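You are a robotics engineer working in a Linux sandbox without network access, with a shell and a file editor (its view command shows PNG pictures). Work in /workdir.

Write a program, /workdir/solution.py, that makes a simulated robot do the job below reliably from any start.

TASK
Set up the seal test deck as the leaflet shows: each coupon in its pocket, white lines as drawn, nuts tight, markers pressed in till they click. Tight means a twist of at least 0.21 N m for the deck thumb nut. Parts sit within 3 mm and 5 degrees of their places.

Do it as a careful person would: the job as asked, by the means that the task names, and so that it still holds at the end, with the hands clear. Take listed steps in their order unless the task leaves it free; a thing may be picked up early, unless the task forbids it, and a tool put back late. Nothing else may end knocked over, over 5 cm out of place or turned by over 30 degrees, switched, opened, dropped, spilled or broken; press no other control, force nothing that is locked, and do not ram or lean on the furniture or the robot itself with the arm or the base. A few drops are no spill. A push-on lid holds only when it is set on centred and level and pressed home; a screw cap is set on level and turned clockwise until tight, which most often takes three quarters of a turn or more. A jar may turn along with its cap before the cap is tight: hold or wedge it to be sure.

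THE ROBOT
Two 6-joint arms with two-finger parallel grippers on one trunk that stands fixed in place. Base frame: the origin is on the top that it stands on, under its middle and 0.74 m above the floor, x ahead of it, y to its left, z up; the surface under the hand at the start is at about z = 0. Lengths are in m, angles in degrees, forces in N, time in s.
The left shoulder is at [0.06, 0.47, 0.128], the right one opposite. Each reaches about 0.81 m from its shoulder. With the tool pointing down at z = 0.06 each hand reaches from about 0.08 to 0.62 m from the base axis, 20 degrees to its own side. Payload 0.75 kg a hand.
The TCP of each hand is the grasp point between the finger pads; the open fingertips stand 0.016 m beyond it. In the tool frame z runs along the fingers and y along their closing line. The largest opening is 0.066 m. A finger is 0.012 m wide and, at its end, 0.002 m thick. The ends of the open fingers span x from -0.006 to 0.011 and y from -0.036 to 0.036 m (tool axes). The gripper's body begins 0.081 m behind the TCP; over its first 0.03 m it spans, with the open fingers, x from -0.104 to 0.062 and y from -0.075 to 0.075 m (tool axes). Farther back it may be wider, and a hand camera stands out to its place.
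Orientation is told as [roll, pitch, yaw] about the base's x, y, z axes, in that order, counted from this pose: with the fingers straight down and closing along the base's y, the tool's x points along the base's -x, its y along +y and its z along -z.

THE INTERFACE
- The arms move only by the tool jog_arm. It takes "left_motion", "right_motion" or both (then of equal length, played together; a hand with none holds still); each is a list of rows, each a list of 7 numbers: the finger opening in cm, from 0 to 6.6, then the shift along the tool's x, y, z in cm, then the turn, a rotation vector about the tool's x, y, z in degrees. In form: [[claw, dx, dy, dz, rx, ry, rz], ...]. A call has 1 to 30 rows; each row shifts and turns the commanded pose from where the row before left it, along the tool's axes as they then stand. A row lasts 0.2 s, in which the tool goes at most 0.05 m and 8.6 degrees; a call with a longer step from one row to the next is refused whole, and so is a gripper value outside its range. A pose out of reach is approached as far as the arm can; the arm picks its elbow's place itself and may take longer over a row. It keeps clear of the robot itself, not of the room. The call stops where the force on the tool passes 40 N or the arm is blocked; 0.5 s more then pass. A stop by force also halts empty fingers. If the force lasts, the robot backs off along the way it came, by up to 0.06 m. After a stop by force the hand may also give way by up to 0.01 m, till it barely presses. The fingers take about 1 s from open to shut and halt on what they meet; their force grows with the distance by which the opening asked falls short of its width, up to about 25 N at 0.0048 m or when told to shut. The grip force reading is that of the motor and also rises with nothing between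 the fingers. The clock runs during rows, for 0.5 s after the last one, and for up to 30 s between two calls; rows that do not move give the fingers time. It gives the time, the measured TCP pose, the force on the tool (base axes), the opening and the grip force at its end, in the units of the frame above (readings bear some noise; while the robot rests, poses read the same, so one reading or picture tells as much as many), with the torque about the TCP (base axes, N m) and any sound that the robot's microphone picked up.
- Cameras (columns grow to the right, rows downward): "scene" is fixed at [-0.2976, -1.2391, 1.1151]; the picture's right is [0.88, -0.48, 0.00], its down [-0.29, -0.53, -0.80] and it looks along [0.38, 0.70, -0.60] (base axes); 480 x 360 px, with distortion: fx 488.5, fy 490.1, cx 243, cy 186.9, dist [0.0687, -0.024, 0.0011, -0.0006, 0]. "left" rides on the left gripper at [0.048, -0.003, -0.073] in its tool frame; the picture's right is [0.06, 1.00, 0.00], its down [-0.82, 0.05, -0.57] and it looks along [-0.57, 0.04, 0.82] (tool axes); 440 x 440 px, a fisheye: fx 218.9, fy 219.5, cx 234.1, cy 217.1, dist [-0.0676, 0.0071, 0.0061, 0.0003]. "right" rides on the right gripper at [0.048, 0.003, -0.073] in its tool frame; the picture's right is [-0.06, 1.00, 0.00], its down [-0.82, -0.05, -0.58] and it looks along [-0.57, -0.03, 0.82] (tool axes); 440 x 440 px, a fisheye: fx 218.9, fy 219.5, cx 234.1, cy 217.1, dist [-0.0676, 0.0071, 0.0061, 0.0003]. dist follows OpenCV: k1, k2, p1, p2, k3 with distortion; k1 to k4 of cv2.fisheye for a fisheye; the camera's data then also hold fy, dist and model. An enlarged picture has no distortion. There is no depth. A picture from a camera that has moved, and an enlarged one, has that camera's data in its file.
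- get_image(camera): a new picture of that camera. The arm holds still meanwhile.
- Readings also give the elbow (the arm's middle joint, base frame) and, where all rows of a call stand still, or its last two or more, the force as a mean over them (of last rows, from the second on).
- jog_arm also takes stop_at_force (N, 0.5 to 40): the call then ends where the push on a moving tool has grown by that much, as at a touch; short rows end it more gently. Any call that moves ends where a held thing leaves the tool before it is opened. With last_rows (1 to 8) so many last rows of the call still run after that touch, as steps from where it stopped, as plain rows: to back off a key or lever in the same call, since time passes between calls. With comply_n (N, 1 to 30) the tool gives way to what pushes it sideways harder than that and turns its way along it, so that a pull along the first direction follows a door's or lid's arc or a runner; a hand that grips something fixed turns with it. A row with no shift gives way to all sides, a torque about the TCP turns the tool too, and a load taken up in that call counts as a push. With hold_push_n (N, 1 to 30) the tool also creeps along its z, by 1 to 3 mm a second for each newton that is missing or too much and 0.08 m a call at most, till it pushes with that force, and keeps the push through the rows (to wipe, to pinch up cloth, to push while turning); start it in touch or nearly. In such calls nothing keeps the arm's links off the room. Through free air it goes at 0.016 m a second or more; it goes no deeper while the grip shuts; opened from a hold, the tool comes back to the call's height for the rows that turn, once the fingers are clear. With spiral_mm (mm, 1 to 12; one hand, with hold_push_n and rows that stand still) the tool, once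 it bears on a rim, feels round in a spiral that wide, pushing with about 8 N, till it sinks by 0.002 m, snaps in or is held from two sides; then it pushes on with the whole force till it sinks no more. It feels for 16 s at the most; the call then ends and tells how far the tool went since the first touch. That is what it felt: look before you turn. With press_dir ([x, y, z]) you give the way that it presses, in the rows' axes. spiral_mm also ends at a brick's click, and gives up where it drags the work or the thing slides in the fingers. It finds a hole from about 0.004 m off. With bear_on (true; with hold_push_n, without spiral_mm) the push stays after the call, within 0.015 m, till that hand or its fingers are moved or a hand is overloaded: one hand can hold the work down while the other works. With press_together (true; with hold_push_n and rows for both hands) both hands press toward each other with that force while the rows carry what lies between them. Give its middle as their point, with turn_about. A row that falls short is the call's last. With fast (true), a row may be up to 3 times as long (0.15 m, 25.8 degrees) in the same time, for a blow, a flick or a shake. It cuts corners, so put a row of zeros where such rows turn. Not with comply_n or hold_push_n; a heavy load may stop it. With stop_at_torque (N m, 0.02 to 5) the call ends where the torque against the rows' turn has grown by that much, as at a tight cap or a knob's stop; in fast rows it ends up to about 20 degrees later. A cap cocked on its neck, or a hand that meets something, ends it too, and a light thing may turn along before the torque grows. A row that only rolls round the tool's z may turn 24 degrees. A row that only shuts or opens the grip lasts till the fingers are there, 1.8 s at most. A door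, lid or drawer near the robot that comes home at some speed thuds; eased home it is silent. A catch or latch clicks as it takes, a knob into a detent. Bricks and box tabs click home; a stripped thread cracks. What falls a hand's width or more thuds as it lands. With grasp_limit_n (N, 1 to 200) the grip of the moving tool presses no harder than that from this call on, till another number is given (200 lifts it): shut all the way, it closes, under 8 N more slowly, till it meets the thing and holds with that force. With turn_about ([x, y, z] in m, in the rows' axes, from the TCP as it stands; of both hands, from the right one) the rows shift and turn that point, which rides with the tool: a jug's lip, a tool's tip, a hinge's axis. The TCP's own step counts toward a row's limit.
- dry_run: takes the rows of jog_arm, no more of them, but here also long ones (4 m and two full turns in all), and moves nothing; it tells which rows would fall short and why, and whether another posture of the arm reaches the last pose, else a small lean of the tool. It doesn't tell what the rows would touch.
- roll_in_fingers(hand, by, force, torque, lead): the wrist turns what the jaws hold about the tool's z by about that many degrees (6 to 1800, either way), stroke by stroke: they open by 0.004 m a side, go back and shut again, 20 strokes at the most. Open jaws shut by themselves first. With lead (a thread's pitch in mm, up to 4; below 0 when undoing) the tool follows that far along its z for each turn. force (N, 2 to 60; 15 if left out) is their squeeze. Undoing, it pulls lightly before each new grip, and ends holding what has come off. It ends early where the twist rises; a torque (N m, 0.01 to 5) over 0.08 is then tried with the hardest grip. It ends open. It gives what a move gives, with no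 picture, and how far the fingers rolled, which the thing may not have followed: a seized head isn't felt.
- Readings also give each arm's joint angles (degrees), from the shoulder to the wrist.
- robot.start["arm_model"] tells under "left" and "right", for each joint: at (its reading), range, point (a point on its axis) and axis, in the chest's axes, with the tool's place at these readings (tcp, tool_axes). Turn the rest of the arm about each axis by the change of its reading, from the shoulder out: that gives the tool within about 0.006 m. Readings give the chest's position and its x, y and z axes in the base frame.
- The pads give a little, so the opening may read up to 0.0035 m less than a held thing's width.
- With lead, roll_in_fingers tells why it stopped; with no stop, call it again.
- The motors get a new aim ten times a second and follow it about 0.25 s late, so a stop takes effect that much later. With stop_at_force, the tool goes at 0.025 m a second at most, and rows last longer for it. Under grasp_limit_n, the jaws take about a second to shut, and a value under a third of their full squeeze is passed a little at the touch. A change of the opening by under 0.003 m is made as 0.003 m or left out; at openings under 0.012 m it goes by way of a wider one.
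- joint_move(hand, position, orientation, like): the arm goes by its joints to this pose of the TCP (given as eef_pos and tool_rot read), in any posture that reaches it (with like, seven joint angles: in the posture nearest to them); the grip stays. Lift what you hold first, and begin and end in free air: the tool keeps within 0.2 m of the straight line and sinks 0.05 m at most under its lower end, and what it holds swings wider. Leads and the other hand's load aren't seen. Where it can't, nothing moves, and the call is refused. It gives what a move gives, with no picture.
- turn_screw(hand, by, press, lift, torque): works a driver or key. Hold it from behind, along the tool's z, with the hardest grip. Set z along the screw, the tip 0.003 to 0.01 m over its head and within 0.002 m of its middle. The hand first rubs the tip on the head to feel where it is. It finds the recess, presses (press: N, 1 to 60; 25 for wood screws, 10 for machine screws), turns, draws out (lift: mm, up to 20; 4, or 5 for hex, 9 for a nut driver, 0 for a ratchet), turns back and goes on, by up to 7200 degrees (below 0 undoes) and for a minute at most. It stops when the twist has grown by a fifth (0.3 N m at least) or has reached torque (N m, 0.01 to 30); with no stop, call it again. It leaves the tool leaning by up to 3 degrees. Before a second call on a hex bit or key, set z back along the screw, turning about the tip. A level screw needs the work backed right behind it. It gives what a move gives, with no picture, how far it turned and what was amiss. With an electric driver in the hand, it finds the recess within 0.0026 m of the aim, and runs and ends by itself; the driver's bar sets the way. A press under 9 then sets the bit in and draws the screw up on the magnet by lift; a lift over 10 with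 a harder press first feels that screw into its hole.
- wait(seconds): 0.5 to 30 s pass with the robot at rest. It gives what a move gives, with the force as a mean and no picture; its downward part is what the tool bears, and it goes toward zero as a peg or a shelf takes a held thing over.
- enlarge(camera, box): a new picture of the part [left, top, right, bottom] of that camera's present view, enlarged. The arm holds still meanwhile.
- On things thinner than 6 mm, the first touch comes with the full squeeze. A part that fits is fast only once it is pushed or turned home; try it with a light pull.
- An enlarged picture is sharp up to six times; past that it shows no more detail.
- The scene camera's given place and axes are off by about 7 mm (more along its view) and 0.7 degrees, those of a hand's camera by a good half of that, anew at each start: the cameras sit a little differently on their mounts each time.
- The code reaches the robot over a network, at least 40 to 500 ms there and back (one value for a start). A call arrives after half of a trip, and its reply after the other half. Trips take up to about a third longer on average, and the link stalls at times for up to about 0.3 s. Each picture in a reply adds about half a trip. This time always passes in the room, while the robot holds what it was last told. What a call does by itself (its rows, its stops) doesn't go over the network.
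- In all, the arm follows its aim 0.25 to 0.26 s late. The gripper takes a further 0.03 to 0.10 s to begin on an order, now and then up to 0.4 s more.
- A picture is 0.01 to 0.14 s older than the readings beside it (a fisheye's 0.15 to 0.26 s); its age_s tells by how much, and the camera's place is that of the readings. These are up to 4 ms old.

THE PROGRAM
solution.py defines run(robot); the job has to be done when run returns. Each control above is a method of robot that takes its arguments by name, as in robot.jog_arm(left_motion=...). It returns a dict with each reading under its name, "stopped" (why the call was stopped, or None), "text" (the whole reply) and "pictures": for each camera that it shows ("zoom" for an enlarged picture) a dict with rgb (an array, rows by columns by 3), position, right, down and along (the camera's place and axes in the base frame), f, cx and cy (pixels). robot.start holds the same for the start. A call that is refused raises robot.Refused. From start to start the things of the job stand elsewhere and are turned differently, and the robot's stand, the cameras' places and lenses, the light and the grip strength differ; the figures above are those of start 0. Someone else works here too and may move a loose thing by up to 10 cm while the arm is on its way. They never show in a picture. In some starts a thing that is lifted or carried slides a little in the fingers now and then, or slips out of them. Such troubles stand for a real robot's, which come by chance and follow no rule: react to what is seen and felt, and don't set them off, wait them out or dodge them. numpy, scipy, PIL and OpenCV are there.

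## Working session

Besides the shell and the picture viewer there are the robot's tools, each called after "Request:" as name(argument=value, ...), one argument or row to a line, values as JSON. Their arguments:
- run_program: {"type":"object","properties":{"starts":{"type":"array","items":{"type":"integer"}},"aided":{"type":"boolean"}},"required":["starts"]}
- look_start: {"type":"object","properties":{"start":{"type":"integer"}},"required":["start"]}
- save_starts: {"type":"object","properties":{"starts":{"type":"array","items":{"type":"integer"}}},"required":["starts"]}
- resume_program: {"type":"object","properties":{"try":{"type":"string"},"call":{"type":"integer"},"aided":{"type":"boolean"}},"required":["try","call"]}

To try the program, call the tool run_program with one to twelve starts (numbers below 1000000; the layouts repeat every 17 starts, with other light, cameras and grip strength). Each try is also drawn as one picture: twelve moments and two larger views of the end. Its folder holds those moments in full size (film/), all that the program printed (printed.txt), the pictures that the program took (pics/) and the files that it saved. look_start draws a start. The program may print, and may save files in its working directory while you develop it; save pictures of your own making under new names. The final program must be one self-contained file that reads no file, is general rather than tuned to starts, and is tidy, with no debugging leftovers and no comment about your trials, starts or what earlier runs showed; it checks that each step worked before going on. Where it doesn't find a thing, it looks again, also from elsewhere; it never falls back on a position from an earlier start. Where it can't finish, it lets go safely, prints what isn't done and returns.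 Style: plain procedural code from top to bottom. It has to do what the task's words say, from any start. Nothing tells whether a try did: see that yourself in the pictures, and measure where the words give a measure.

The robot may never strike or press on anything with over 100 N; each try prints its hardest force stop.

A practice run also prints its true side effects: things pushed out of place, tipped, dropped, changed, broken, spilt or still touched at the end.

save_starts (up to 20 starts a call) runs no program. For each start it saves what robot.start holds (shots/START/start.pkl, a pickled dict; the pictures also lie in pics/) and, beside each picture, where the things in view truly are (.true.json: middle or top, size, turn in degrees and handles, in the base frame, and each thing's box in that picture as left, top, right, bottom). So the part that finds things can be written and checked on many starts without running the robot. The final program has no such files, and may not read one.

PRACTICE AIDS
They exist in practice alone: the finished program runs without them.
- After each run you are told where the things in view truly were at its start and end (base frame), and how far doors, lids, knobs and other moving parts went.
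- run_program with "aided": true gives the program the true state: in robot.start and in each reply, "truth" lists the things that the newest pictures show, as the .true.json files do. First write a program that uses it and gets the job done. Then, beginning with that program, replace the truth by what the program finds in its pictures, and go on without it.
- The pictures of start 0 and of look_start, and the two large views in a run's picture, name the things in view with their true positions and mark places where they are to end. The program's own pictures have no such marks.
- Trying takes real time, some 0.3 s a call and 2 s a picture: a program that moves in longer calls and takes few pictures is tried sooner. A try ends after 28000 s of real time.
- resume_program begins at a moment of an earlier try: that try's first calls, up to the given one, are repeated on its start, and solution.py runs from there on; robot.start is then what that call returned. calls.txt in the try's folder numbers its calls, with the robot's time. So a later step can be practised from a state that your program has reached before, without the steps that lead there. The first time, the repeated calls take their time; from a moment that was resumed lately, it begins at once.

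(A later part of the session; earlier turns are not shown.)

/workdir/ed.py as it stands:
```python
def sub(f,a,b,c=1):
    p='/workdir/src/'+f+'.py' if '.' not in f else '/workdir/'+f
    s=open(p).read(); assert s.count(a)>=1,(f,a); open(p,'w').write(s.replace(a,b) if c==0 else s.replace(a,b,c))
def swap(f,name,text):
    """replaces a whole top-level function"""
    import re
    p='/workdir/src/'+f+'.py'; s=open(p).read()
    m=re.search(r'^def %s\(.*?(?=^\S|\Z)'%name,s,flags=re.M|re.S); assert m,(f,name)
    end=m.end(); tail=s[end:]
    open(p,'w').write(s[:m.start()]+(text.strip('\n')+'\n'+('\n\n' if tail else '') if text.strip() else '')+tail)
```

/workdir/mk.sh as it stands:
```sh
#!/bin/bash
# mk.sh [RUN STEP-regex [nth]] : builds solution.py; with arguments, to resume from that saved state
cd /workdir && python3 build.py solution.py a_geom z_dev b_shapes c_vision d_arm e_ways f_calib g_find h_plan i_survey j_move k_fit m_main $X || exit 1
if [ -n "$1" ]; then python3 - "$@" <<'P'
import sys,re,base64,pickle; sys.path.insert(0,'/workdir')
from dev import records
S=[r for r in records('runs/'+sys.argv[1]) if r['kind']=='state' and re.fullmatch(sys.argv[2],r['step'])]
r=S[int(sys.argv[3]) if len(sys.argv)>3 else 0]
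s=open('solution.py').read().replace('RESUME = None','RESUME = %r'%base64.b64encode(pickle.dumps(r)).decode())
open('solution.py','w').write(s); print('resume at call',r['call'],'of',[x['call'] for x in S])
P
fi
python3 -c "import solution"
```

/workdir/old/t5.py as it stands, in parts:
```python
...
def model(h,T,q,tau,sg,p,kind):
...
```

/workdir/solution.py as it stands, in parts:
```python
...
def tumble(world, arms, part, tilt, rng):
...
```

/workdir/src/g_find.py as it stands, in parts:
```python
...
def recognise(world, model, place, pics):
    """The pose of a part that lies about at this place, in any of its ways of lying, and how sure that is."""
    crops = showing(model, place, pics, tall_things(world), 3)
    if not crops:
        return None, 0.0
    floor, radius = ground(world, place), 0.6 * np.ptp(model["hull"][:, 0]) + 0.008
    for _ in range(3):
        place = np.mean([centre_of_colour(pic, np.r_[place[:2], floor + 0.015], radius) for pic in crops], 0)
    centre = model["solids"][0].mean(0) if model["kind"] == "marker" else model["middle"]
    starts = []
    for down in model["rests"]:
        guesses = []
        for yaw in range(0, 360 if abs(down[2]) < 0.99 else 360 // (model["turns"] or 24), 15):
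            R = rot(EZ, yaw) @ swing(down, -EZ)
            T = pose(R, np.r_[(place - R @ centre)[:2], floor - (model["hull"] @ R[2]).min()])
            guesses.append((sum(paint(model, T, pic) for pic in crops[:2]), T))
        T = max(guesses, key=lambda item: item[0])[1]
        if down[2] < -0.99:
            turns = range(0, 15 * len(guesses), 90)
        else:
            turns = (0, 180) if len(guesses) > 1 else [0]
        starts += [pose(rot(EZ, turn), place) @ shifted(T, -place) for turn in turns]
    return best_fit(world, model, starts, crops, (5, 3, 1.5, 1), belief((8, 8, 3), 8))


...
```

```bash
cd /workdir && export OMP_NUM_THREADS=1 OPENBLAS_NUM_THREADS=1 && python3 - <<'E'
from ed import *
sub('g_find',"""        if down[2] < -0.99:
            turns = range(0, 15 * len(guesses), 90)
        else:
            turns = (0, 180) if len(guesses) > 1 else [0]
""","""        turns = range(0, 15 * len(guesses), 90 if model["turns"] else 180)
""")
E
python3 t16.py; cp found.pkl found_keep.pkl; cp src/g_find.py /tmp/g_find_new.py; timeout 500 python3 t2.py | sort > /tmp/f_new.txt; cp found_keep.pkl found.pkl; cat /tmp/f_new.txt
```

```text
ramp 5: 0.58 2deg 1mm | ramp 27: 0.73 1deg 1mm | ramp 49: 0.77 2deg 2mm | ramp 65: 1.04 1deg 1mm | ramp 67: 0.78 1deg 2mm | ramp 69: 0.63 21deg 11mm | ramp 71: 1.01 1deg 2mm | ramp 79: 0.78 1deg 2mm | dome 95: 0.58 4deg 4mm | dome 111: 0.52 45deg 8mm BAD | barrel 127: 0.85 6deg 3mm | barrel 143: 1.09 0deg 2mm | step 161: 0.63 20deg 6mm | step 177: 0.81 91deg 4mm BAD | step 179: 0.91 180deg 6mm BAD | step 181: 0.83 15deg 9mm | step 183: 0.83 90deg 6mm BAD | step 185: 0.85 179deg 2mm BAD | flat 201: 0.81 3deg 2mm | flat 217: 0.98 0deg 0mm | flat 221: 0.55 6deg 2mm | flat 237: 0.36 176deg 226mm BAD | flat 241: 0.41 113deg 30mm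 BAD | groove 257: 0.65 89deg 2mm BAD | groove 273: 0.79 87deg 5mm BAD | groove 275: 0.71 1deg 2mm | ridge 291: 0.81 7deg 5mm | ridge 307: 0.94 0deg 1mm | ridge 311: 0.71 112deg 3mm BAD | ridge 313: 0.94 1deg 1mm | cone 325: 0.76 4deg 1mm | cone 341: 0.97 1deg 1mm
10 bad 17.41376495361328
17 tote [1. 2.] ramp 1.02 dome 0.96 barr 0.99 step 1.04 groo 1.06 ridg 0.92 cone 0.95 flat 0.98 (0.90) bar 0.85 nut 0.97 nut 0.76 mark 0.97 mark 0.77 16s
18 tote [ 1. -3.] ramp 1.05 dome 0.95 barr 0.99 step 1.03 groo 0.94 ridg 0.89 cone 0.96 flat 0.81 bar 0.76 nut 1.06 nut 0.97 mark 0.95 mark 0.93 (0.48) 16s
19 tote [-7.  0.] ramp 1.02 dome 0.89 barr 0.92 step 0.97 groo 0.86 ridg 0.83 cone 0.82 flat 0.90 bar 0.79 nut 1.00 nut 0.97 mark 0.90 mark 0.87 16s
20 tote [-9.  1.] ramp 0.87 dome 0.95 barr 0.95 step 0.97 groo 1.00 ridg 0.87 cone 0.80 flat 0.88 bar 0.80 nut 1.03 nut 0.92 mark 0.88 mark 0.81 16s
21 tote [-2.  6.] ramp 0.96 dome 0.85 barr 0.87 step 1.03 groo 0.80 ridg 0.89 cone 0.74 flat 0.80 bar 0.73 nut 0.91 nut 0.91 mark 0.94 mark 0.89 15s
22 tote [-5. -5.] ramp 0.85 dome 0.93 barr 1.01 step 0.99 groo 1.00 ridg 0.90 cone 0.94 flat 0.86 bar 0.82 nut 1.00 nut 0.98 mark 0.88 mark 0.85 16s
23 ramp 0.95 dome 0.87 barr 0.97 step 0.99 groo 0.94 ridg 0.86 cone 0.78 !6mm,14d flat 0.88 bar 0.84 (0.49) nut 0.98 nut 0.94 mark 0.88 mark 0.52 !421mm,82d (0.46) 14s
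24 tote [-1.  4.] ramp 1.03 dome 0.97 barr 0.91 step 0.97 groo 0.99 ridg 0.98 cone 0.88 flat 0.94 bar 0.80 nut 0.91 nut 0.88 mark 0.88 mark 0.87 15s
25 tote [ 2. -0.] ramp 0.86 dome 0.84 barr 0.94 step 0.96 groo 0.87 ridg 0.89 cone 1.00 flat 0.97 (0.49) bar 0.73 nut 0.99 nut 0.97 mark 0.87 mark 0.86 (0.49) 15s
26 tote [-6.  3.] ramp 1.05 dome 0.87 barr 0.97 step 0.88 groo 0.94 ridg 0.85 cone 0.95 flat 0.91 bar 0.75 nut 0.91 nut 0.88 mark 0.84 mark 0.81 15s
27 tote [6. 2.] ramp 1.02 dome 0.98 barr 0.98 step 0.92 groo 0.95 ridg 0.94 cone 0.96 flat 0.98 bar 0.79 !2mm,15d nut 0.93 nut 0.92 mark 0.90 mark 0.88 15s
28 tote [7. 1.] ramp 0.96 dome 0.90 barr 0.91 step 0.94 groo 1.00 ridg 0.93 cone 0.95 flat 0.85 bar 0.81 nut 0.95 nut 0.90 mark 0.87 mark 0.86 15s
29 tote [-5.  2.] ramp 1.00 dome 0.90 barr 0.96 step 1.03 groo 0.89 ridg 0.89 cone 0.94 flat 0.77 (0.74) bar 0.74 nut 1.00 nut 0.94 mark 0.95 mark 0.76 !1mm,14d 15s
30 tote [-3. -1.] ramp 0.97 dome 0.97 barr 0.93 step 0.98 groo 0.98 ridg 0.94 cone 0.93 flat 0.89 bar 0.94 !8mm,23d nut 1.01 nut 0.57 !5mm,113d mark 0.91 mark 0.82 14s
31 tote [-2.  4.] ramp 1.00 dome 0.94 barr 0.94 step 0.96 groo 0.94 ridg 0.93 cone 0.81 flat 0.83 bar 0.78 nut 1.01 nut 0.91 mark 0.87 mark 0.79 15s
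32 tote [4. 3.] ramp 0.98 dome 0.87 barr 0.93 step 0.90 groo 0.86 ridg 0.88 cone 0.90 flat 0.83 bar 0.75 nut 1.04 nut 0.95 mark 0.88 mark 0.78 (0.71) 15s
33 tote [7. 9.] ramp 0.85 dome 0.90 barr 0.90 step 0.90 groo 0.86 ridg 0.94 cone 0.93 flat 0.95 bar 0.73 nut 0.87 nut 0.86 mark 0.88 mark 0.75 15s
```

```bash
cd /workdir && export OMP_NUM_THREADS=1 OPENBLAS_NUM_THREADS=1 && ./mk.sh && grep -c "tumble(" solution.py; cat build.py; cat src/a_geom.py; sed -n 1,121p src/f_calib.py
```

```text
0
import sys,re
final='--final' in sys.argv
args=[a for a in sys.argv[1:] if a!='--final']
out=[]
for f in args[1:]:
    if final and f=='z_dev': continue
    t=open('/workdir/src/'+f+'.py').read()
    t=re.sub(r'^from [a-z]_\w+ import \*\n','',t,flags=re.M)
    if final:
        t=re.sub(r'^.*#DEV\n','',t,flags=re.M)
        t=re.sub(r'^    (.*?)  #DEDENT$',r'\1',t,flags=re.M)
        t=re.sub(r'#FINAL ','',t)
    t=re.sub(r'\n{4,}','\n\n\n',t)
    out.append(t.strip('\n')+'\n')
open('/workdir/'+args[0],'w').write('\n\n'.join(out))
"""Sets up the seal test deck as its leaflet shows: coupons, clamp bar, thumb nuts, markers.

Both hands first look at the deck from many sides, which gives its pose and the errors of the joints and cameras, and
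then look the table over for the parts. Things are measured by fitting the edges of their shapes to the pictures.
Each part is looked at again before it is gripped, set down and gripped anew where one grasp won't do, lined up with
the deck in a picture of both, fitted by feel, and checked before the next one is fetched.

A pose is a 4 x 4 matrix in the base frame. The state is kept in plain dicts:
  arm    its readings, its measured errors and what it holds
  part   its model, its pose T (None while that isn't known) and whether it is done
  world  the poses of the deck and the furniture, and the parts
"""
import re

import cv2
import numpy as np
from scipy.spatial import ConvexHull
from scipy.spatial.transform import Rotation

HANDS = ("left", "right")
EX, EY, EZ = np.eye(3)
TOOL_DOWN = np.diag([-1.0, 1.0, -1.0])
MM = 0.001


# ---------------------------------------------------------------- poses

def unit(v):
    v = np.asarray(v, float)
    return v / np.maximum(np.linalg.norm(v, axis=-1, keepdims=True), 1e-12)


def expm(w):
    return cv2.Rodrigues(np.asarray(w, float).reshape(3, 1))[0]


def logm(R):
    return cv2.Rodrigues(np.ascontiguousarray(R))[0].ravel()


def rot(axis, degrees):
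    return expm(np.multiply(axis, np.radians(degrees) / np.linalg.norm(axis)))


def pose(R=np.eye(3), p=(0, 0, 0)):
    T = np.eye(4)
    T[:3, :3], T[:3, 3] = R, p
    return T


def inv(T):
    return pose(T[:3, :3].T, -T[:3, :3].T @ T[:3, 3])


def apply(T, points):
    return np.asarray(points) @ T[:3, :3].T + T[:3, 3]


def shifted(T, d):
    return pose(T[:3, :3], T[:3, 3] + d)


def nudged(T, d):
    """T shifted by d[:3] and turned about its own origin by the rotation vector d[3:]."""
    return pose(expm(d[3:]) @ T[:3, :3], T[:3, 3] + d[:3])


def gap(A, B):
    """The nudge that takes A to B."""
    return np.r_[B[:3, 3] - A[:3, 3], logm(B[:3, :3] @ A[:3, :3].T)]


def angle(a, b):
    return np.degrees(np.arccos(np.clip(unit(a) @ unit(b), -1, 1)))


def swing(a, b):
    """The smallest rotation that takes direction a to direction b."""
    axis = np.cross(a, b)
    if np.linalg.norm(axis) < 1e-9:
        axis = np.cross(a, [0.3, 0.5, 0.8])
    return rot(axis, angle(a, b))


def heading(v):
    return np.degrees(np.arctan2(v[1], v[0]))


def wrap(degrees, period=360):
    return (degrees + period / 2) % period - period / 2


def tool_axes(yaw, lean=0.0):
    """Fingers down with the camera looking toward yaw; a positive lean points them that way too."""
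    return rot(EZ, yaw) @ rot(EY, -lean) @ TOOL_DOWN
from e_ways import *
# ---------------------------------------------------------------- the deck, and the arms' errors

GRID = 0.003
GRID_CORNER = np.array([-0.05, -0.81])
GRID_POINTS = np.stack(np.meshgrid(np.arange(270), np.arange(540), indexing="ij"), -1) * GRID + GRID_CORNER

# Views of the deck for the left hand, mirrored for the right one: place of the tool, yaw, lean.
DECK_VIEWS = [((0.34, 0.10, 0.19), 0, -10), ((0.29, 0.08, 0.14), 25, 20), ((0.36, 0.13, 0.17), 75, -25),
              ((0.33, 0.15, 0.13), -45, 15), ((0.38, 0.20, 0.15), -90, 25), ((0.40, 0.12, 0.19), -110, -15),
              ((0.41, 0.11, 0.16), -160, 10)]


def from_above(pic, image, z):
    """An image of the picture's size laid out on the table's grid at height z, and where it is seen."""
    points = np.dstack([GRID_POINTS, np.full(GRID_POINTS.shape[:2], z)])
    uv = project(pic, points)
    steep = np.linalg.norm(points - pic["T"][:3, 3], axis=2) < 2.2 * (pic["T"][2, 3] - z)
    return sample(image, uv), (sample(pic["free"], uv) > 0) & steep


def strips(value, valid, length, width, count):
    """The likeliest places of a strip that stands out from both its sides on the table's grid, as flat poses."""
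    found, size = [], 640
    piece, flank = int(length / 4 / GRID), int(round(width / GRID)) + 1
    for yaw in range(0, 180, 5):
        M = cv2.getRotationMatrix2D((value.shape[1] / 2, value.shape[0] / 2), yaw, 1)
        M[:, 2] += (size - value.shape[1]) / 2, (size - value.shape[0]) / 2
        total, weight = (cv2.blur(cv2.warpAffine(a.astype(np.float32), M, (size, size)), (piece, max(2, flank - 2)))
                         for a in (value * valid, valid))
        mean = total / (weight + 1e-3)
        sides = np.maximum(*[np.roll(np.where(weight > 0.3, mean, -9), s * flank, 0) for s in (1, -1)])
        contrast = np.where((weight > 0.3) & (sides > -9), mean - sides, 0)
        pieces = np.array([np.roll(contrast, int(k * piece), 1) for k in (-1.5, -0.5, 0.5, 1.5)])
        score = pieces.min(0) + 0.5 * pieces.mean(0)
        for _ in range(2):
            _, best, _, (u, v) = cv2.minMaxLoc(score)
            column, row = cv2.invertAffineTransform(M) @ [u, v, 1]
            found.append((best, pose(rot(EZ, 90 - yaw), np.r_[np.array([row, column]) * GRID + GRID_CORNER, 0])))
            cv2.circle(score, (u, v), piece, 0, -1)
    distinct = []
    for _, T in sorted(found, key=lambda item: -item[0]):
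        if all(np.linalg.norm(T[:3, 3] - other[:3, 3]) > 2 * width for other in distinct):
            distinct.append(T)
    return distinct[:count]


def find_deck(pic, guess=None, fitted=()):
    """The deck's pose in a wide picture, from a guess or else from its red label; None if it doesn't show.
    The parts on it are given as model and pose in its frame."""
    def cover(T):
        return [(model, T @ place) for model, place in fitted]

    def best_of(starts, widths):
        fits = [fit(DECK, T, [pic], widths, belief(15, 4), cover(T))[:2] for T in starts]
        fits = [(T, score) for T, score in fits if T[2, 2] > 0.975 and len(visible_edges(DECK, T, pic)) > 350]
        return max(fits, key=lambda item: item[1], default=(starts[0], 0))

    T, score = (None, 0) if guess is None else best_of([guess], (8, 5, 3, 1.5, 1))
    if score < 0.47:
        r, g, b = np.log(pic["rgb"].astype(np.float32) + 8).transpose(2, 0, 1)
        labels = strips(*from_above(pic, (r - g - np.abs(g - b)).clip(-0.1, 0.6), DECK_TOP * MM), 0.11, 0.012, 2)
        starts = [label @ pose(rot(EZ, turn)) @ pose(p=-EX * LABEL_X * MM) for label in labels for turn in (90, -90)]
        T, _ = best_of(starts + ([] if T is None else [T]), (8, 5, 3, 1.5))
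        T, score = best_of([T] + [T @ pose(rot(axis, 3)) for axis in (EX, -EX, EY, -EY)], (5, 3, 1.5, 1))
    seen("deck", T, [pic], score)  #DEV
    return T if score > 0.35 else None


def measure_mount(arm, pics):
    """Where the camera truly sits on the hand, from the outline of the open fingers."""
    to_camera, edges = inv(arm["given_mount"]), []
    for side in (1, -1):
        (_, x0, x1, inner, outer), (z, a0, a1, far_inner, far_outer) = FINGER[:2]
        corners = np.array([(x0, inner, 16), (x1, inner, 16), (x1, outer, 16), (a0, far_inner, z), (a1, far_outer, z)])
        corners[:, 1] = side * (corners[:, 1] + arm["width"] / MM / 2)
        c = apply(to_camera, corners * MM) / MM
        for a, b, share in ((c[0], c[3], 0.9), (c[0], c[1], 0.9), (c[2], c[4], 0.6)):
            edges.append(strokes(a + 0.05 * (b - a), a + share * (b - a), -EZ, -EZ, True, 1.0))
    fingers = dict(edges=np.vstack(edges), planes=[])
    plain = [dict(pic, T=np.eye(4), free=np.ones_like(pic["free"])) for pic in pics]
    fits = [fit(fingers, pose(p=np.array([x, y, 0]) * MM), plain, (8, 5, 3, 2, 1, 0.7), belief(4, 0.2), anchor=np.eye(4))
            for x in (-4, 0, 4) for y in (-4, 0, 4)]
    T, _, H = max(fits, key=lambda item: item[1])
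    log("mount", arm["hand"], np.round(T[:3, 3] / MM, 1), np.round(np.degrees(logm(T[:3, :3])), 2), round(_, 2))  #DEV
    return inv(T), H


def solve_errors(arms, sights, mounts):
    """Sets the joint offsets and camera mounts that make all views agree on the deck, and gives the deck's pose."""
    def unpacked(x):
        errors = {hand: (x[k:k + 6], pose(expm(np.radians(x[k + 9:k + 12])), x[k + 6:k + 9] * MM))
                  for hand, k in zip(HANDS, (3, 15))}
        return pose(rot(EZ, x[2]), np.array([x[0], x[1], DECK_FEET]) * MM), errors

    def decks(errors):
        return [fk(arms[hand], q + errors[hand][0]) @ arms[hand]["given_mount"] @ errors[hand][1] @ in_camera
                for hand, q, in_camera in sights]

    def misses(x):
        deck, errors = unpacked(x)
        out = [gap(deck, T) / np.repeat([0.0015, 0.007], 3) for T in decks(errors)]
        for hand, (offsets, nudge) in errors.items():
            measured, H = mounts.get(hand, (np.eye(4), belief(4, 0.4)))
            out += [offsets / 3, 0.5 * np.linalg.cholesky(H).T @ gap(measured, nudge)]
        return np.concatenate(out)

    x = np.zeros(27)
    x[:3] = np.median([np.r_[T[:2, 3] / MM, heading(T[:3, 0])] for T in decks(unpacked(x)[1])], 0)
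    for scale in (30, 10, 5, 3, 3):
        r = misses(x)
        J = np.array([misses(x + 0.05 * e) - r for e in np.eye(27)]).T / 0.05
        weight = 1 / (1 + (r.reshape(-1, 6) ** 2).sum(1) / scale ** 2)
        weight[len(sights):] = 1
        weight = np.repeat(weight, 6)
        x -= np.linalg.solve(J.T @ (J * weight[:, None]), J.T @ (r * weight))
    deck, errors = unpacked(x)
    for hand, (offsets, nudge) in errors.items():
        arms[hand].update(offsets=offsets, mount=arms[hand]["given_mount"] @ nudge)
    log("solved", np.round(x, 1).tolist(), "misses", np.round(np.linalg.norm(misses(x).reshape(-1, 6), axis=1), 1).tolist())  #DEV
    return deck
```

Request:
run_program(
  starts=[71,72,73,74,75,76,77,78,79],
)

```text
start 71: the program ran to its end; ended at 1212 s after 763 calls; force stops 0; side effects: none; picture: runs/032_start71/film.png
truly, at the start (base frame, m): deck plate middle [0.368, -0.021, 0.021], turned -89.0 degrees; ramp coupon middle [0.593, 0.308, 0.02], turned -133.0 degrees; dome coupon middle [0.352, -0.345, 0.026], turned -89.0 degrees; barrel coupon middle [0.36, 0.289, 0.027], turned -90.0 degrees; step coupon middle [0.216, -0.26, 0.027], turned -155.0 degrees; groove coupon middle [0.444, -0.322, 0.026], turned 25.0 degrees; flat coupon middle [0.248, 0.264, 0.023], turned 82.0 degrees; ridge coupon middle [0.231, -0.36, 0.027], turned -41.0 degrees; cone coupon middle [0.216, 0.363, 0.023], turned 66.0 degrees; clamp bar middle [0.343, -0.42, 0.043], turned 1.0 degrees; deck thumb nut middle [0.21, 0.137, 0.014], turned 25.0 degrees; tracking marker middle [0.365, 0.184, 0.016], turned 114.0 degrees; deck thumb nut middle [0.34, 0.431, 0.014], turned 117.0 degrees; tracking marker middle [0.203, 0.188, 0.008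], turned -148.0 degrees; coupon board middle [0.37, 0.299, 0.011], turned -90.0 degrees; deck leaflet middle [0.617, -0.05, 0.133], turned -90.0 degrees
truly, at the end (base frame, m): deck plate middle [0.364, -0.02, 0.021], turned -89.0 degrees; ramp coupon middle [0.396, 0.067, 0.032], turned -89.0 degrees; dome coupon middle [0.397, 0.009, 0.03], turned -179.0 degrees; barrel coupon middle [0.398, -0.049, 0.031], turned -89.0 degrees; step coupon middle [0.399, -0.107, 0.031], turned 1.0 degrees; groove coupon middle [0.328, 0.066, 0.03], turned 91.0 degrees; flat coupon middle [0.329, 0.008, 0.027], turned 1.0 degrees; ridge coupon middle [0.33, -0.05, 0.031], turned 1.0 degrees; cone coupon middle [0.331, -0.107, 0.031], turned -179.0 degrees; clamp bar middle [0.363, -0.021, 0.047], turned -89.0 degrees; deck thumb nut middle [0.366, -0.162, 0.043], turned 119.0 degrees; tracking marker middle [0.416, 0.122, 0.042], turned 69.0 degrees; deck thumb nut middle [0.362, 0.122, 0.043], turned -2.0 degrees; tracking marker middle [0.312, -0.163, 0.042], turned 170.0 degrees; red hose plug middle [0.316, 0.492, 0.015], turned 0.0 degrees; yellow hose plug middle [0.282, 0.492, 0.015], turned -178.0 degrees

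start 72: the program ran to its end; ended at 1334 s after 824 calls; force stops 0; side effects: none; picture: runs/032_start72/film.png
truly, at the start (base frame, m): deck plate middle [0.391, -0.006, 0.021], turned -89.0 degrees; ramp coupon middle [0.21, 0.196, 0.024], turned 151.0 degrees; dome coupon middle [0.38, -0.334, 0.026], turned -90.0 degrees; barrel coupon middle [0.36, 0.289, 0.027], turned -90.0 degrees; step coupon middle [0.307, -0.358, 0.027], turned 180.0 degrees; groove coupon middle [0.201, -0.237, 0.018], turned 13.0 degrees; flat coupon middle [0.244, 0.281, 0.023], turned -14.0 degrees; ridge coupon middle [0.409, -0.217, 0.027], turned -175.0 degrees; cone coupon middle [0.525, 0.248, 0.023], turned -79.0 degrees; clamp bar middle [0.37, -0.409, 0.043], turned 0.0 degrees; deck thumb nut middle [0.351, 0.428, 0.014], turned 97.0 degrees; tracking marker middle [0.419, 0.35, 0.016], turned 5.0 degrees; deck thumb nut middle [0.539, 0.359, 0.014], turned 45.0 degrees; tracking marker middle [0.319, 0.353, 0.016], turned -18.0 degrees; coupon board middle [0.37, 0.299, 0.011], turned -90.0 degrees; deck leaflet middle [0.61, -0.009, 0.133], turned -91.0 degrees
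truly, at the end (base frame, m): deck plate middle [0.391, -0.005, 0.021], turned -89.0 degrees; ramp coupon middle [0.423, 0.083, 0.032], turned -89.0 degrees; dome coupon middle [0.424, 0.024, 0.03], turned 91.0 degrees; barrel coupon middle [0.425, -0.034, 0.031], turned -89.0 degrees; step coupon middle [0.426, -0.092, 0.031], turned 1.0 degrees; groove coupon middle [0.355, 0.081, 0.03], turned -89.0 degrees; flat coupon middle [0.357, 0.023, 0.027], turned 1.0 degrees; ridge coupon middle [0.357, -0.035, 0.031], turned -179.0 degrees; cone coupon middle [0.358, -0.093, 0.031], turned -89.0 degrees; clamp bar middle [0.391, -0.005, 0.047], turned -89.0 degrees; deck thumb nut middle [0.393, -0.147, 0.043], turned -8.0 degrees; tracking marker middle [0.339, -0.148, 0.042], turned -175.0 degrees; deck thumb nut middle [0.388, 0.137, 0.043], turned 166.0 degrees; tracking marker middle [0.442, 0.138, 0.042], turned 80.0 degrees; red hose plug middle [0.316, 0.492, 0.015], turned 0.0 degrees; yellow hose plug middle [0.282, 0.492, 0.015], turned -178.0 degrees

start 73: the program ran to its end; ended at 1395 s after 787 calls; force stops 0; side effects: none; picture: runs/032_start73/film.png
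truly, at the start (base frame, m): deck plate middle [0.399, -0.011, 0.021], turned -85.0 degrees; ramp coupon middle [0.619, 0.323, 0.02], turned 128.0 degrees; dome coupon middle [0.365, -0.343, 0.026], turned -86.0 degrees; barrel coupon middle [0.36, 0.289, 0.027], turned -90.0 degrees; step coupon middle [0.248, -0.284, 0.027], turned -30.0 degrees; groove coupon middle [0.44, -0.353, 0.026], turned 172.0 degrees; flat coupon middle [0.259, 0.431, 0.021], turned 108.0 degrees; ridge coupon middle [0.439, -0.235, 0.027], turned 28.0 degrees; cone coupon middle [0.484, 0.246, 0.027], turned 155.0 degrees; clamp bar middle [0.361, -0.418, 0.043], turned 4.0 degrees; deck thumb nut middle [0.11, 0.304, 0.014], turned -104.0 degrees; tracking marker middle [0.225, 0.192, 0.012], turned 140.0 degrees; deck thumb nut middle [0.206, 0.28, 0.014], turned -39.0 degrees; tracking marker middle [0.347, 0.438, 0.008], turned -119.0 degrees; deck leaflet middle [0.605, -0.012, 0.133], turned -90.0 degrees; coupon board middle [0.37, 0.299, 0.011], turned -90.0 degrees
truly, at the end (base frame, m): deck plate middle [0.398, -0.011, 0.021], turned -85.0 degrees; ramp coupon middle [0.424, 0.079, 0.032], turned -84.0 degrees; dome coupon middle [0.429, 0.021, 0.03], turned 95.0 degrees; barrel coupon middle [0.434, -0.037, 0.031], turned -85.0 degrees; step coupon middle [0.439, -0.095, 0.031], turned 5.0 degrees; groove coupon middle [0.356, 0.072, 0.03], turned -85.0 degrees; flat coupon middle [0.361, 0.015, 0.027], turned -175.0 degrees; ridge coupon middle [0.366, -0.043, 0.031], turned -175.0 degrees; cone coupon middle [0.372, -0.101, 0.031], turned -175.0 degrees; clamp bar middle [0.397, -0.011, 0.047], turned -85.0 degrees; deck thumb nut middle [0.411, -0.152, 0.043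], turned -17.0 degrees; tracking marker middle [0.439, 0.136, 0.042], turned 87.0 degrees; deck thumb nut middle [0.385, 0.131, 0.043], turned 134.0 degrees; tracking marker middle [0.357, -0.157, 0.042], turned -102.0 degrees; yellow hose plug middle [0.282, 0.492, 0.015], turned -178.0 degrees; red hose plug middle [0.316, 0.492, 0.015], turned 0.0 degrees

start 74: the program ran to its end; ended at 1250 s after 749 calls; force stops 0; side effects: none; picture: runs/032_start74/film.png
truly, at the start (base frame, m): deck plate middle [0.385, -0.06, 0.021], turned -92.0 degrees; ramp coupon middle [0.216, 0.311, 0.024], turned 5.0 degrees; dome coupon middle [0.38, -0.384, 0.026], turned -90.0 degrees; barrel coupon middle [0.36, 0.239, 0.027], turned -90.0 degrees; step coupon middle [0.429, -0.278, 0.027], turned 140.0 degrees; groove coupon middle [0.469, -0.393, 0.026], turned 66.0 degrees; flat coupon middle [0.306, 0.378, 0.021], turned 59.0 degrees; ridge coupon middle [0.252, -0.379, 0.027], turned 68.0 degrees; cone coupon middle [0.523, 0.349, 0.023], turned -83.0 degrees; clamp bar middle [0.37, -0.459, 0.043], turned 0.0 degrees; deck thumb nut middle [0.243, 0.233, 0.022], turned 84.0 degrees; tracking marker middle [0.395, 0.18, 0.016], turned -26.0 degrees; deck thumb nut middle [0.187, 0.118, 0.014], turned -46.0 degrees; tracking marker middle [0.531, 0.228, 0.008], turned -17.0 degrees; coupon board middle [0.37, 0.249, 0.011], turned -90.0 degrees; deck leaflet middle [0.62, -0.074, 0.133], turned -90.0 degrees
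truly, at the end (base frame, m): deck plate middle [0.383, -0.06, 0.021], turned -92.0 degrees; ramp coupon middle [0.421, 0.025, 0.032], turned -92.0 degrees; dome coupon middle [0.418, -0.033, 0.03], turned 178.0 degrees; barrel coupon middle [0.416, -0.09, 0.031], turned -92.0 degrees; step coupon middle [0.413, -0.149, 0.031], turned -2.0 degrees; groove coupon middle [0.353, 0.029, 0.03], turned 88.0 degrees; flat coupon middle [0.35, -0.029, 0.027], turned -92.0 degrees; ridge coupon middle [0.348, -0.088, 0.031], turned 178.0 degrees; cone coupon middle [0.345, -0.146, 0.031], turned -2.0 degrees; clamp bar middle [0.383, -0.061, 0.047], turned -93.0 degrees; deck thumb nut middle [0.389, 0.082, 0.043], turned 36.0 degrees; tracking marker middle [0.443, 0.079, 0.042], turned 77.0 degrees; deck thumb nut middle [0.377, -0.202, 0.043], turned -46.0 degrees; tracking marker middle [0.323, -0.2, 0.042], turned 138.0 degrees; yellow hose plug middle [0.282, 0.442, 0.015], turned -178.0 degrees; red hose plug middle [0.316, 0.442, 0.015], turned 0.0 degrees

start 75: the program ran to its end; ended at 1262 s after 821 calls; force stops 0; side effects: none; picture: runs/032_start75/film.png
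truly, at the start (base frame, m): deck plate middle [0.39, 0.038, 0.021], turned -90.0 degrees; ramp coupon middle [0.483, 0.423, 0.028], turned -23.0 degrees; dome coupon middle [0.38, -0.284, 0.026], turned -90.0 degrees; barrel coupon middle [0.36, 0.339, 0.027], turned -90.0 degrees; step coupon middle [0.196, -0.188, 0.019], turned -50.0 degrees; groove coupon middle [0.334, -0.213, 0.026], turned -47.0 degrees; flat coupon middle [0.466, 0.347, 0.023], turned 111.0 degrees; ridge coupon middle [0.457, -0.175, 0.027], turned -58.0 degrees; cone coupon middle [0.27, 0.185, 0.019], turned 3.0 degrees; clamp bar middle [0.4, -0.366, 0.043], turned 168.0 degrees; deck thumb nut middle [0.323, 0.235, 0.022], turned -94.0 degrees; tracking marker middle [0.433, 0.492, 0.008], turned 106.0 degrees; deck thumb nut middle [0.162, 0.223, 0.014], turned -158.0 degrees; tracking marker middle [0.405, 0.236, 0.015], turned -134.0 degrees; clamp board middle [0.37, -0.274, 0.008], turned -90.0 degrees; coupon board middle [0.37, 0.349, 0.011], turned -90.0 degrees
truly, at the end (base frame, m): deck plate middle [0.387, 0.039, 0.021], turned -89.0 degrees; ramp coupon middle [0.419, 0.127, 0.032], turned -89.0 degrees; dome coupon middle [0.421, 0.068, 0.03], turned -179.0 degrees; barrel coupon middle [0.421, 0.011, 0.031], turned -89.0 degrees; step coupon middle [0.422, -0.048, 0.031], turned 1.0 degrees; groove coupon middle [0.351, 0.126, 0.03], turned 91.0 degrees; flat coupon middle [0.353, 0.068, 0.027], turned -89.0 degrees; ridge coupon middle [0.353, 0.009, 0.031], turned -179.0 degrees; cone coupon middle [0.354, -0.048, 0.031], turned 91.0 degrees; clamp bar middle [0.386, 0.04, 0.047], turned -89.0 degrees; deck thumb nut middle [0.39, -0.103, 0.043], turned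 -1.0 degrees; tracking marker middle [0.439, 0.182, 0.042], turned 81.0 degrees; deck thumb nut middle [0.385, 0.181, 0.043], turned 73.0 degrees; tracking marker middle [0.336, -0.104, 0.042], turned -82.0 degrees; teal t-shirt middle [0.353, -0.537, 0.036], its own corners (two of the hem, then the upper outer ends) [[0.357, -0.617, 0.005], [0.349, -0.544, 0.005], [0.451, -0.488, 0.005], [0.276, -0.592, 0.005]], the middle of its top edge [0.376, -0.453, 0.009], 20% lying open; soft goods tote middle [0.362, -0.54, 0.045], turned -90.0 degrees

start 76: the program ran to its end; ended at 1436 s after 746 calls; force stops 0; side effects: none; picture: runs/032_start76/film.png
truly, at the start (base frame, m): deck plate middle [0.41, -0.016, 0.021], turned -89.0 degrees; ramp coupon middle [0.632, 0.285, 0.02], turned 133.0 degrees; dome coupon middle [0.362, -0.34, 0.026], turned -87.0 degrees; barrel coupon middle [0.36, 0.289, 0.027], turned -90.0 degrees; step coupon middle [0.437, -0.257, 0.027], turned -132.0 degrees; groove coupon middle [0.194, -0.27, 0.022], turned -29.0 degrees; flat coupon middle [0.327, 0.366, 0.023], turned -62.0 degrees; ridge coupon middle [0.454, -0.331, 0.027], turned -16.0 degrees; cone coupon middle [0.438, 0.36, 0.027], turned 153.0 degrees; clamp bar middle [0.355, -0.415, 0.043], turned 3.0 degrees; deck thumb nut middle [0.164, 0.365, 0.014], turned 70.0 degrees; deck thumb nut middle [0.203, 0.202, 0.014], turned -55.0 degrees; tracking marker middle [0.25, 0.366, 0.016], turned 179.0 degrees; coupon board middle [0.37, 0.299, 0.011], turned -90.0 degrees; deck leaflet middle [0.614, 0.002, 0.133], turned -90.0 degrees; clamp board middle [0.351, -0.33, 0.008], turned -87.0 degrees
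truly, at the end (base frame, m): deck plate middle [0.41, -0.016, 0.021], turned -89.0 degrees; ramp coupon middle [0.442, 0.072, 0.032], turned -89.0 degrees; dome coupon middle [0.443, 0.014, 0.03], turned -179.0 degrees; barrel coupon middle [0.444, -0.044, 0.031], turned -89.0 degrees; step coupon middle [0.445, -0.103, 0.031], turned 1.0 degrees; groove coupon middle [0.374, 0.071, 0.03], turned -89.0 degrees; flat coupon middle [0.375, 0.013, 0.027], turned 91.0 degrees; ridge coupon middle [0.376, -0.046, 0.031], turned -179.0 degrees; cone coupon middle [0.377, -0.103, 0.031], turned -178.0 degrees; clamp bar middle [0.41, -0.016, 0.047], turned -89.0 degrees; deck thumb nut middle [0.412, -0.158, 0.043], turned 77.0 degrees; tracking marker middle [0.462, 0.127, 0.042], turned -175.0 degrees; deck thumb nut middle [0.408, 0.126, 0.043], turned 131.0 degrees; tracking marker middle [0.358, -0.158, 0.042], turned -117.0 degrees; teal t-shirt middle [0.353, -0.587, 0.036], its own corners (two of the hem, then the upper outer ends) [[0.357, -0.667, 0.005], [0.349, -0.594, 0.005], [0.451, -0.538, 0.005], [0.276, -0.642, 0.005]], the middle of its top edge [0.376, -0.503, 0.009], 20% lying open; yellow hose middle [0.333, 0.579, 0.011]

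start 77: the program ran to its end; ended at 1382 s after 763 calls; force stops 0; side effects: none; picture: runs/032_start77/film.png
truly, at the start (base frame, m): deck plate middle [0.388, -0.012, 0.021], turned -89.0 degrees; ramp coupon middle [0.438, 0.405, 0.028], turned -137.0 degrees; dome coupon middle [0.376, -0.324, 0.026], turned -90.0 degrees; barrel coupon middle [0.338, 0.283, 0.027], turned -91.0 degrees; step coupon middle [0.422, -0.222, 0.027], turned 105.0 degrees; groove coupon middle [0.301, -0.226, 0.026], turned -55.0 degrees; flat coupon middle [0.34, 0.363, 0.023], turned -91.0 degrees; ridge coupon middle [0.08, -0.177, 0.019], turned -144.0 degrees; cone coupon middle [0.433, 0.227, 0.027], turned 103.0 degrees; clamp bar middle [0.367, -0.399, 0.043], turned 0.0 degrees; deck thumb nut middle [0.232, 0.284, 0.022], turned -56.0 degrees; tracking marker middle [0.273, 0.389, 0.016], turned -142.0 degrees; deck thumb nut middle [0.204, 0.4, 0.012], turned -85.0 degrees; tracking marker middle [0.487, 0.284, 0.013], turned -46.0 degrees; coupon board middle [0.348, 0.293, 0.011], turned -91.0 degrees; deck leaflet middle [0.618, -0.025, 0.133], turned -90.0 degrees
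truly, at the end (base frame, m): deck plate middle [0.388, -0.012, 0.021], turned -89.0 degrees; ramp coupon middle [0.421, 0.076, 0.032], turned -89.0 degrees; dome coupon middle [0.421, 0.017, 0.03], turned -179.0 degrees; barrel coupon middle [0.423, -0.04, 0.031], turned -89.0 degrees; step coupon middle [0.423, -0.099, 0.031], turned 1.0 degrees; groove coupon middle [0.353, 0.074, 0.03], turned 91.0 degrees; flat coupon middle [0.353, 0.017, 0.027], turned -179.0 degrees; ridge coupon middle [0.354, -0.041, 0.031], turned -179.0 degrees; cone coupon middle [0.355, -0.099, 0.031], turned -179.0 degrees; clamp bar middle [0.387, -0.013, 0.047], turned -89.0 degrees; deck thumb nut middle [0.387, 0.13, 0.043], turned 172.0 degrees; tracking marker middle [0.336, -0.154, 0.042], turned -170.0 degrees; deck thumb nut middle [0.39, -0.154, 0.043], turned -16.0 degrees; tracking marker middle [0.441, 0.131, 0.042], turned 102.0 degrees; red hose plug middle [0.316, 0.492, 0.015], turned 0.0 degrees; yellow hose plug middle [0.282, 0.492, 0.015], turned -178.0 degrees

start 78: the program ran to its end; ended at 1468 s after 827 calls; force stops 0; side effects: none; picture: runs/032_start78/film.png
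truly, at the start (base frame, m): deck plate middle [0.39, 0.088, 0.021], turned -90.0 degrees; ramp coupon middle [0.243, 0.366, 0.028], turned 177.0 degrees; dome coupon middle [0.38, -0.234, 0.026], turned -90.0 degrees; barrel coupon middle [0.36, 0.389, 0.027], turned -90.0 degrees; step coupon middle [0.373, -0.148, 0.027], turned -45.0 degrees; groove coupon middle [0.207, -0.203, 0.018], turned -32.0 degrees; flat coupon middle [0.26, 0.256, 0.019], turned -9.0 degrees; ridge coupon middle [0.457, -0.14, 0.027], turned -115.0 degrees; cone coupon middle [0.479, 0.385, 0.027], turned -11.0 degrees; clamp bar middle [0.266, -0.36, 0.031], turned -180.0 degrees; deck thumb nut middle [0.402, 0.534, 0.014], turned -177.0 degrees; tracking marker middle [0.358, 0.464, 0.016], turned -131.0 degrees; deck thumb nut middle [0.587, 0.457, 0.014], turned 154.0 degrees; tracking marker middle [0.208, 0.266, 0.008], turned 91.0 degrees; coupon board middle [0.37, 0.399, 0.011], turned -90.0 degrees; blue hose plug middle [0.426, 0.592, 0.015], turned -179.0 degrees
truly, at the end (base frame, m): deck plate middle [0.389, 0.088, 0.021], turned -90.0 degrees; ramp coupon middle [0.423, 0.175, 0.032], turned -89.0 degrees; dome coupon middle [0.423, 0.118, 0.03], turned -90.0 degrees; barrel coupon middle [0.423, 0.059, 0.031], turned 90.0 degrees; step coupon middle [0.423, 0.001, 0.031], turned 0.0 degrees; groove coupon middle [0.355, 0.176, 0.03], turned 90.0 degrees; flat coupon middle [0.355, 0.118, 0.027], turned -90.0 degrees; ridge coupon middle [0.355, 0.059, 0.031], turned 0.0 degrees; cone coupon middle [0.355, 0.001, 0.031], turned 180.0 degrees; clamp bar middle [0.389, 0.087, 0.047], turned -90.0 degrees; deck thumb nut middle [0.39, 0.23, 0.043], turned 136.0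 degrees; tracking marker middle [0.444, 0.23, 0.042], turned 76.0 degrees; deck thumb nut middle [0.389, -0.054, 0.043], turned -108.0 degrees; tracking marker middle [0.335, -0.054, 0.042], turned -79.0 degrees; teal t-shirt middle [0.353, -0.487, 0.036], its own corners (two of the hem, then the upper outer ends) [[0.357, -0.567, 0.005], [0.349, -0.494, 0.005], [0.451, -0.438, 0.005], [0.276, -0.542, 0.005]], the middle of its top edge [0.376, -0.403, 0.009], 20% lying open; soft goods tote middle [0.362, -0.49, 0.045], turned -90.0 degrees

start 79: the program ran to its end; ended at 1266 s after 762 calls; force stops 0; side effects: none; picture: runs/032_start79/film.png
truly, at the start (base frame, m): deck plate middle [0.376, -0.013, 0.021], turned -89.0 degrees; ramp coupon middle [0.499, 0.395, 0.028], turned -83.0 degrees; dome coupon middle [0.38, -0.334, 0.026], turned -90.0 degrees; barrel coupon middle [0.36, 0.289, 0.027], turned -90.0 degrees; step coupon middle [0.467, -0.327, 0.027], turned 151.0 degrees; groove coupon middle [0.299, -0.228, 0.026], turned -160.0 degrees; flat coupon middle [0.36, 0.369, 0.023], turned -90.0 degrees; ridge coupon middle [0.45, -0.222, 0.027], turned 75.0 degrees; cone coupon middle [0.487, 0.302, 0.027], turned -117.0 degrees; clamp bar middle [0.37, -0.409, 0.043], turned 0.0 degrees; deck thumb nut middle [0.416, 0.325, 0.022], turned -127.0 degrees; tracking marker middle [0.206, 0.425, 0.008], turned -165.0 degrees; deck thumb nut middle [0.376, 0.435, 0.014], turned 63.0 degrees; tracking marker middle [0.282, 0.258, 0.016], turned 51.0 degrees; teal t-shirt middle [0.353, -0.587, 0.036], its own corners (two of the hem, then the upper outer ends) [[0.357, -0.667, 0.005], [0.349, -0.594, 0.005], [0.451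, -0.538, 0.005], [0.276, -0.642, 0.005]], the middle of its top edge [0.376, -0.503, 0.009], 20% lying open; soft goods tote middle [0.362, -0.59, 0.045], turned -90.0 degrees
truly, at the end (base frame, m): deck plate middle [0.373, -0.01, 0.021], turned -89.0 degrees; ramp coupon middle [0.404, 0.078, 0.032], turned -89.0 degrees; dome coupon middle [0.405, 0.02, 0.03], turned -89.0 degrees; barrel coupon middle [0.407, -0.038, 0.031], turned 91.0 degrees; step coupon middle [0.408, -0.097, 0.031], turned 1.0 degrees; groove coupon middle [0.336, 0.076, 0.03], turned -89.0 degrees; flat coupon middle [0.338, 0.019, 0.027], turned -89.0 degrees; ridge coupon middle [0.339, -0.04, 0.031], turned 1.0 degrees; cone coupon middle [0.341, -0.098, 0.031], turned 92.0 degrees; clamp bar middle [0.372, -0.01, 0.047], turned -89.0 degrees; deck thumb nut middle [0.369, 0.132, 0.043], turned -3.0 degrees; tracking marker middle [0.423, 0.133, 0.042], turned 90.0 degrees; deck thumb nut middle [0.376, -0.152, 0.043], turned -50.0 degrees; tracking marker middle [0.322, -0.153, 0.042], turned -170.0 degrees; red hose plug middle [0.316, 0.492, 0.015], turned 0.0 degrees; yellow hose plug middle [0.282, 0.492, 0.015], turned -178.0 degrees
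```

```bash
cd /workdir; export OMP_NUM_THREADS=1 OPENBLAS_NUM_THREADS=1; python3 sm.py 032 | cut -c1-220 | head -120
```

```text
032_start71 |ramp:L1 spiral@93 (-0.8 0.5 0.9) |dome:R8 (-1.9 0.6 4.8) |barr:L19 (-5.4 0.9 1.9) |step:R1 (0.3 0.3 2.6) |flat:L2 (0.9 0.6 0.3) |groo:R10 (1.2 0.5 1.6) |ridg:R9 (-1.0 1.1 1.5) |cone:L15 u spiral@304 (1.1 0.7
032_start72 |ramp:L11 spiral@89 (-0.7 0.7 0.5) |dome:R20 HOLD0.74/4/2@108 (-2.0 0.7 4.9) |barr:L20 (-6.1 0.5 2.2) |step:R0 (0.3 0.7 0.4) |flat:L1 (-0.1 0.3 1.5) |groo:R21 (0.2 1.0 2.5) |ridg:R1 (0.7 0.7 0.9) |cone:L20 sp
032_start73 |ramp:L11 (0.8 0.9 0.8) |dome:R19 spiral@123 (-2.0 0.6 1.7) |barr:L19 (-6.1 0.4 2.7) |step:R1 (-1.6 0.4 1.6) |flat:L12 (0.6 0.8 0.6) |groo:R19 spiral@228 (-3.0 0.3 3.5) |ridg:R1 (0.7 0.8 0.5) |cone:L29 (-4.1 
032_start74 |ramp:L14 spiral@90 (0.2 0.7 0.4) |dome:R2 spiral@122 (-0.4 1.0 2.4) |barr:L30 (0.2 0.6 0.8) |step:R1 (2.1 0.9 0.7) |flat:L5 (1.3 0.7 0.3) |groo:R10 spiral@249 (0.7 0.6 0.5) |ridg:R0 (0.2 0.7 0.4) |cone:L>10 
032_start75 |ramp:L1 (-0.8 0.3 2.4) |dome:R29 (0.1 0.6 1.5) |barr:L9 (0.3 0.6 0.6) |step:R1 (0.4 0.6 0.3) |flat:L1 spiral@196 (0.8 0.4 0.3) |groo:R30 |groo:R30 (-4.8 0.8 3.5) |ridg:R1 (0.3 0.7 1.0) |cone:L10 (0.9 0.6 0.5
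032_start76 |ramp:L11 INSP1.06/50@74 |ramp:L1 (-1.1 0.8 2.4) |dome:R18 (-1.5 0.7 3.9) |barr:L29 spiral@161 (-6.4 0.9 1.5) |step:R3 (0.5 0.7 0.4) |flat:L2 (0.7 0.5 0.2) |groo:R14 (-1.2 0.7 2.1) |ridg:R0 (-0.5 0.3 0.8) |co
032_start77 |ramp:L1 (0.2 0.7 0.3) |dome:R9 (-1.4 0.8 3.8) |barr:L19 (-0.0 0.6 0.6) |step:R1 (0.4 0.3 2.2) |flat:L2 (1.0 0.6 0.8) |groo:R20 (-0.6 0.9 2.3) |ridg:R30 (1.2 0.6 0.6) |cone:L20 (1.4 0.7 0.6) |bar:R2 u (0.8 1.
032_start78 |ramp:L0 spiral@89 (-3.6 0.4 1.9) |dome:R>8 |dome:L1 spiral@145 (-0.5 0.5 1.7) |barr:L1 (-2.3 0.1 0.7) |step:R20 (0.6 0.4 1.0) |flat:L11 (1.2 0.6 0.5) |groo:R>9 |groo:L0 (0.9 1.2 2.4) |ridg:R20 (-2.2 1.3 1.0)
032_start79 |ramp:L2 (-1.2 0.8 1.4) |dome:R8 (-0.6 0.5 1.2) |barr:L21 (-5.8 0.9 2.1) |step:R1 (-0.2 0.5 0.7) |flat:L1 spiral@203 (1.0 0.6 0.3) |groo:R19 spiral@234 u spiral@252 (0.0 0.4 1.0) |ridg:R1 (0.3 0.4 0.3) |cone:
```

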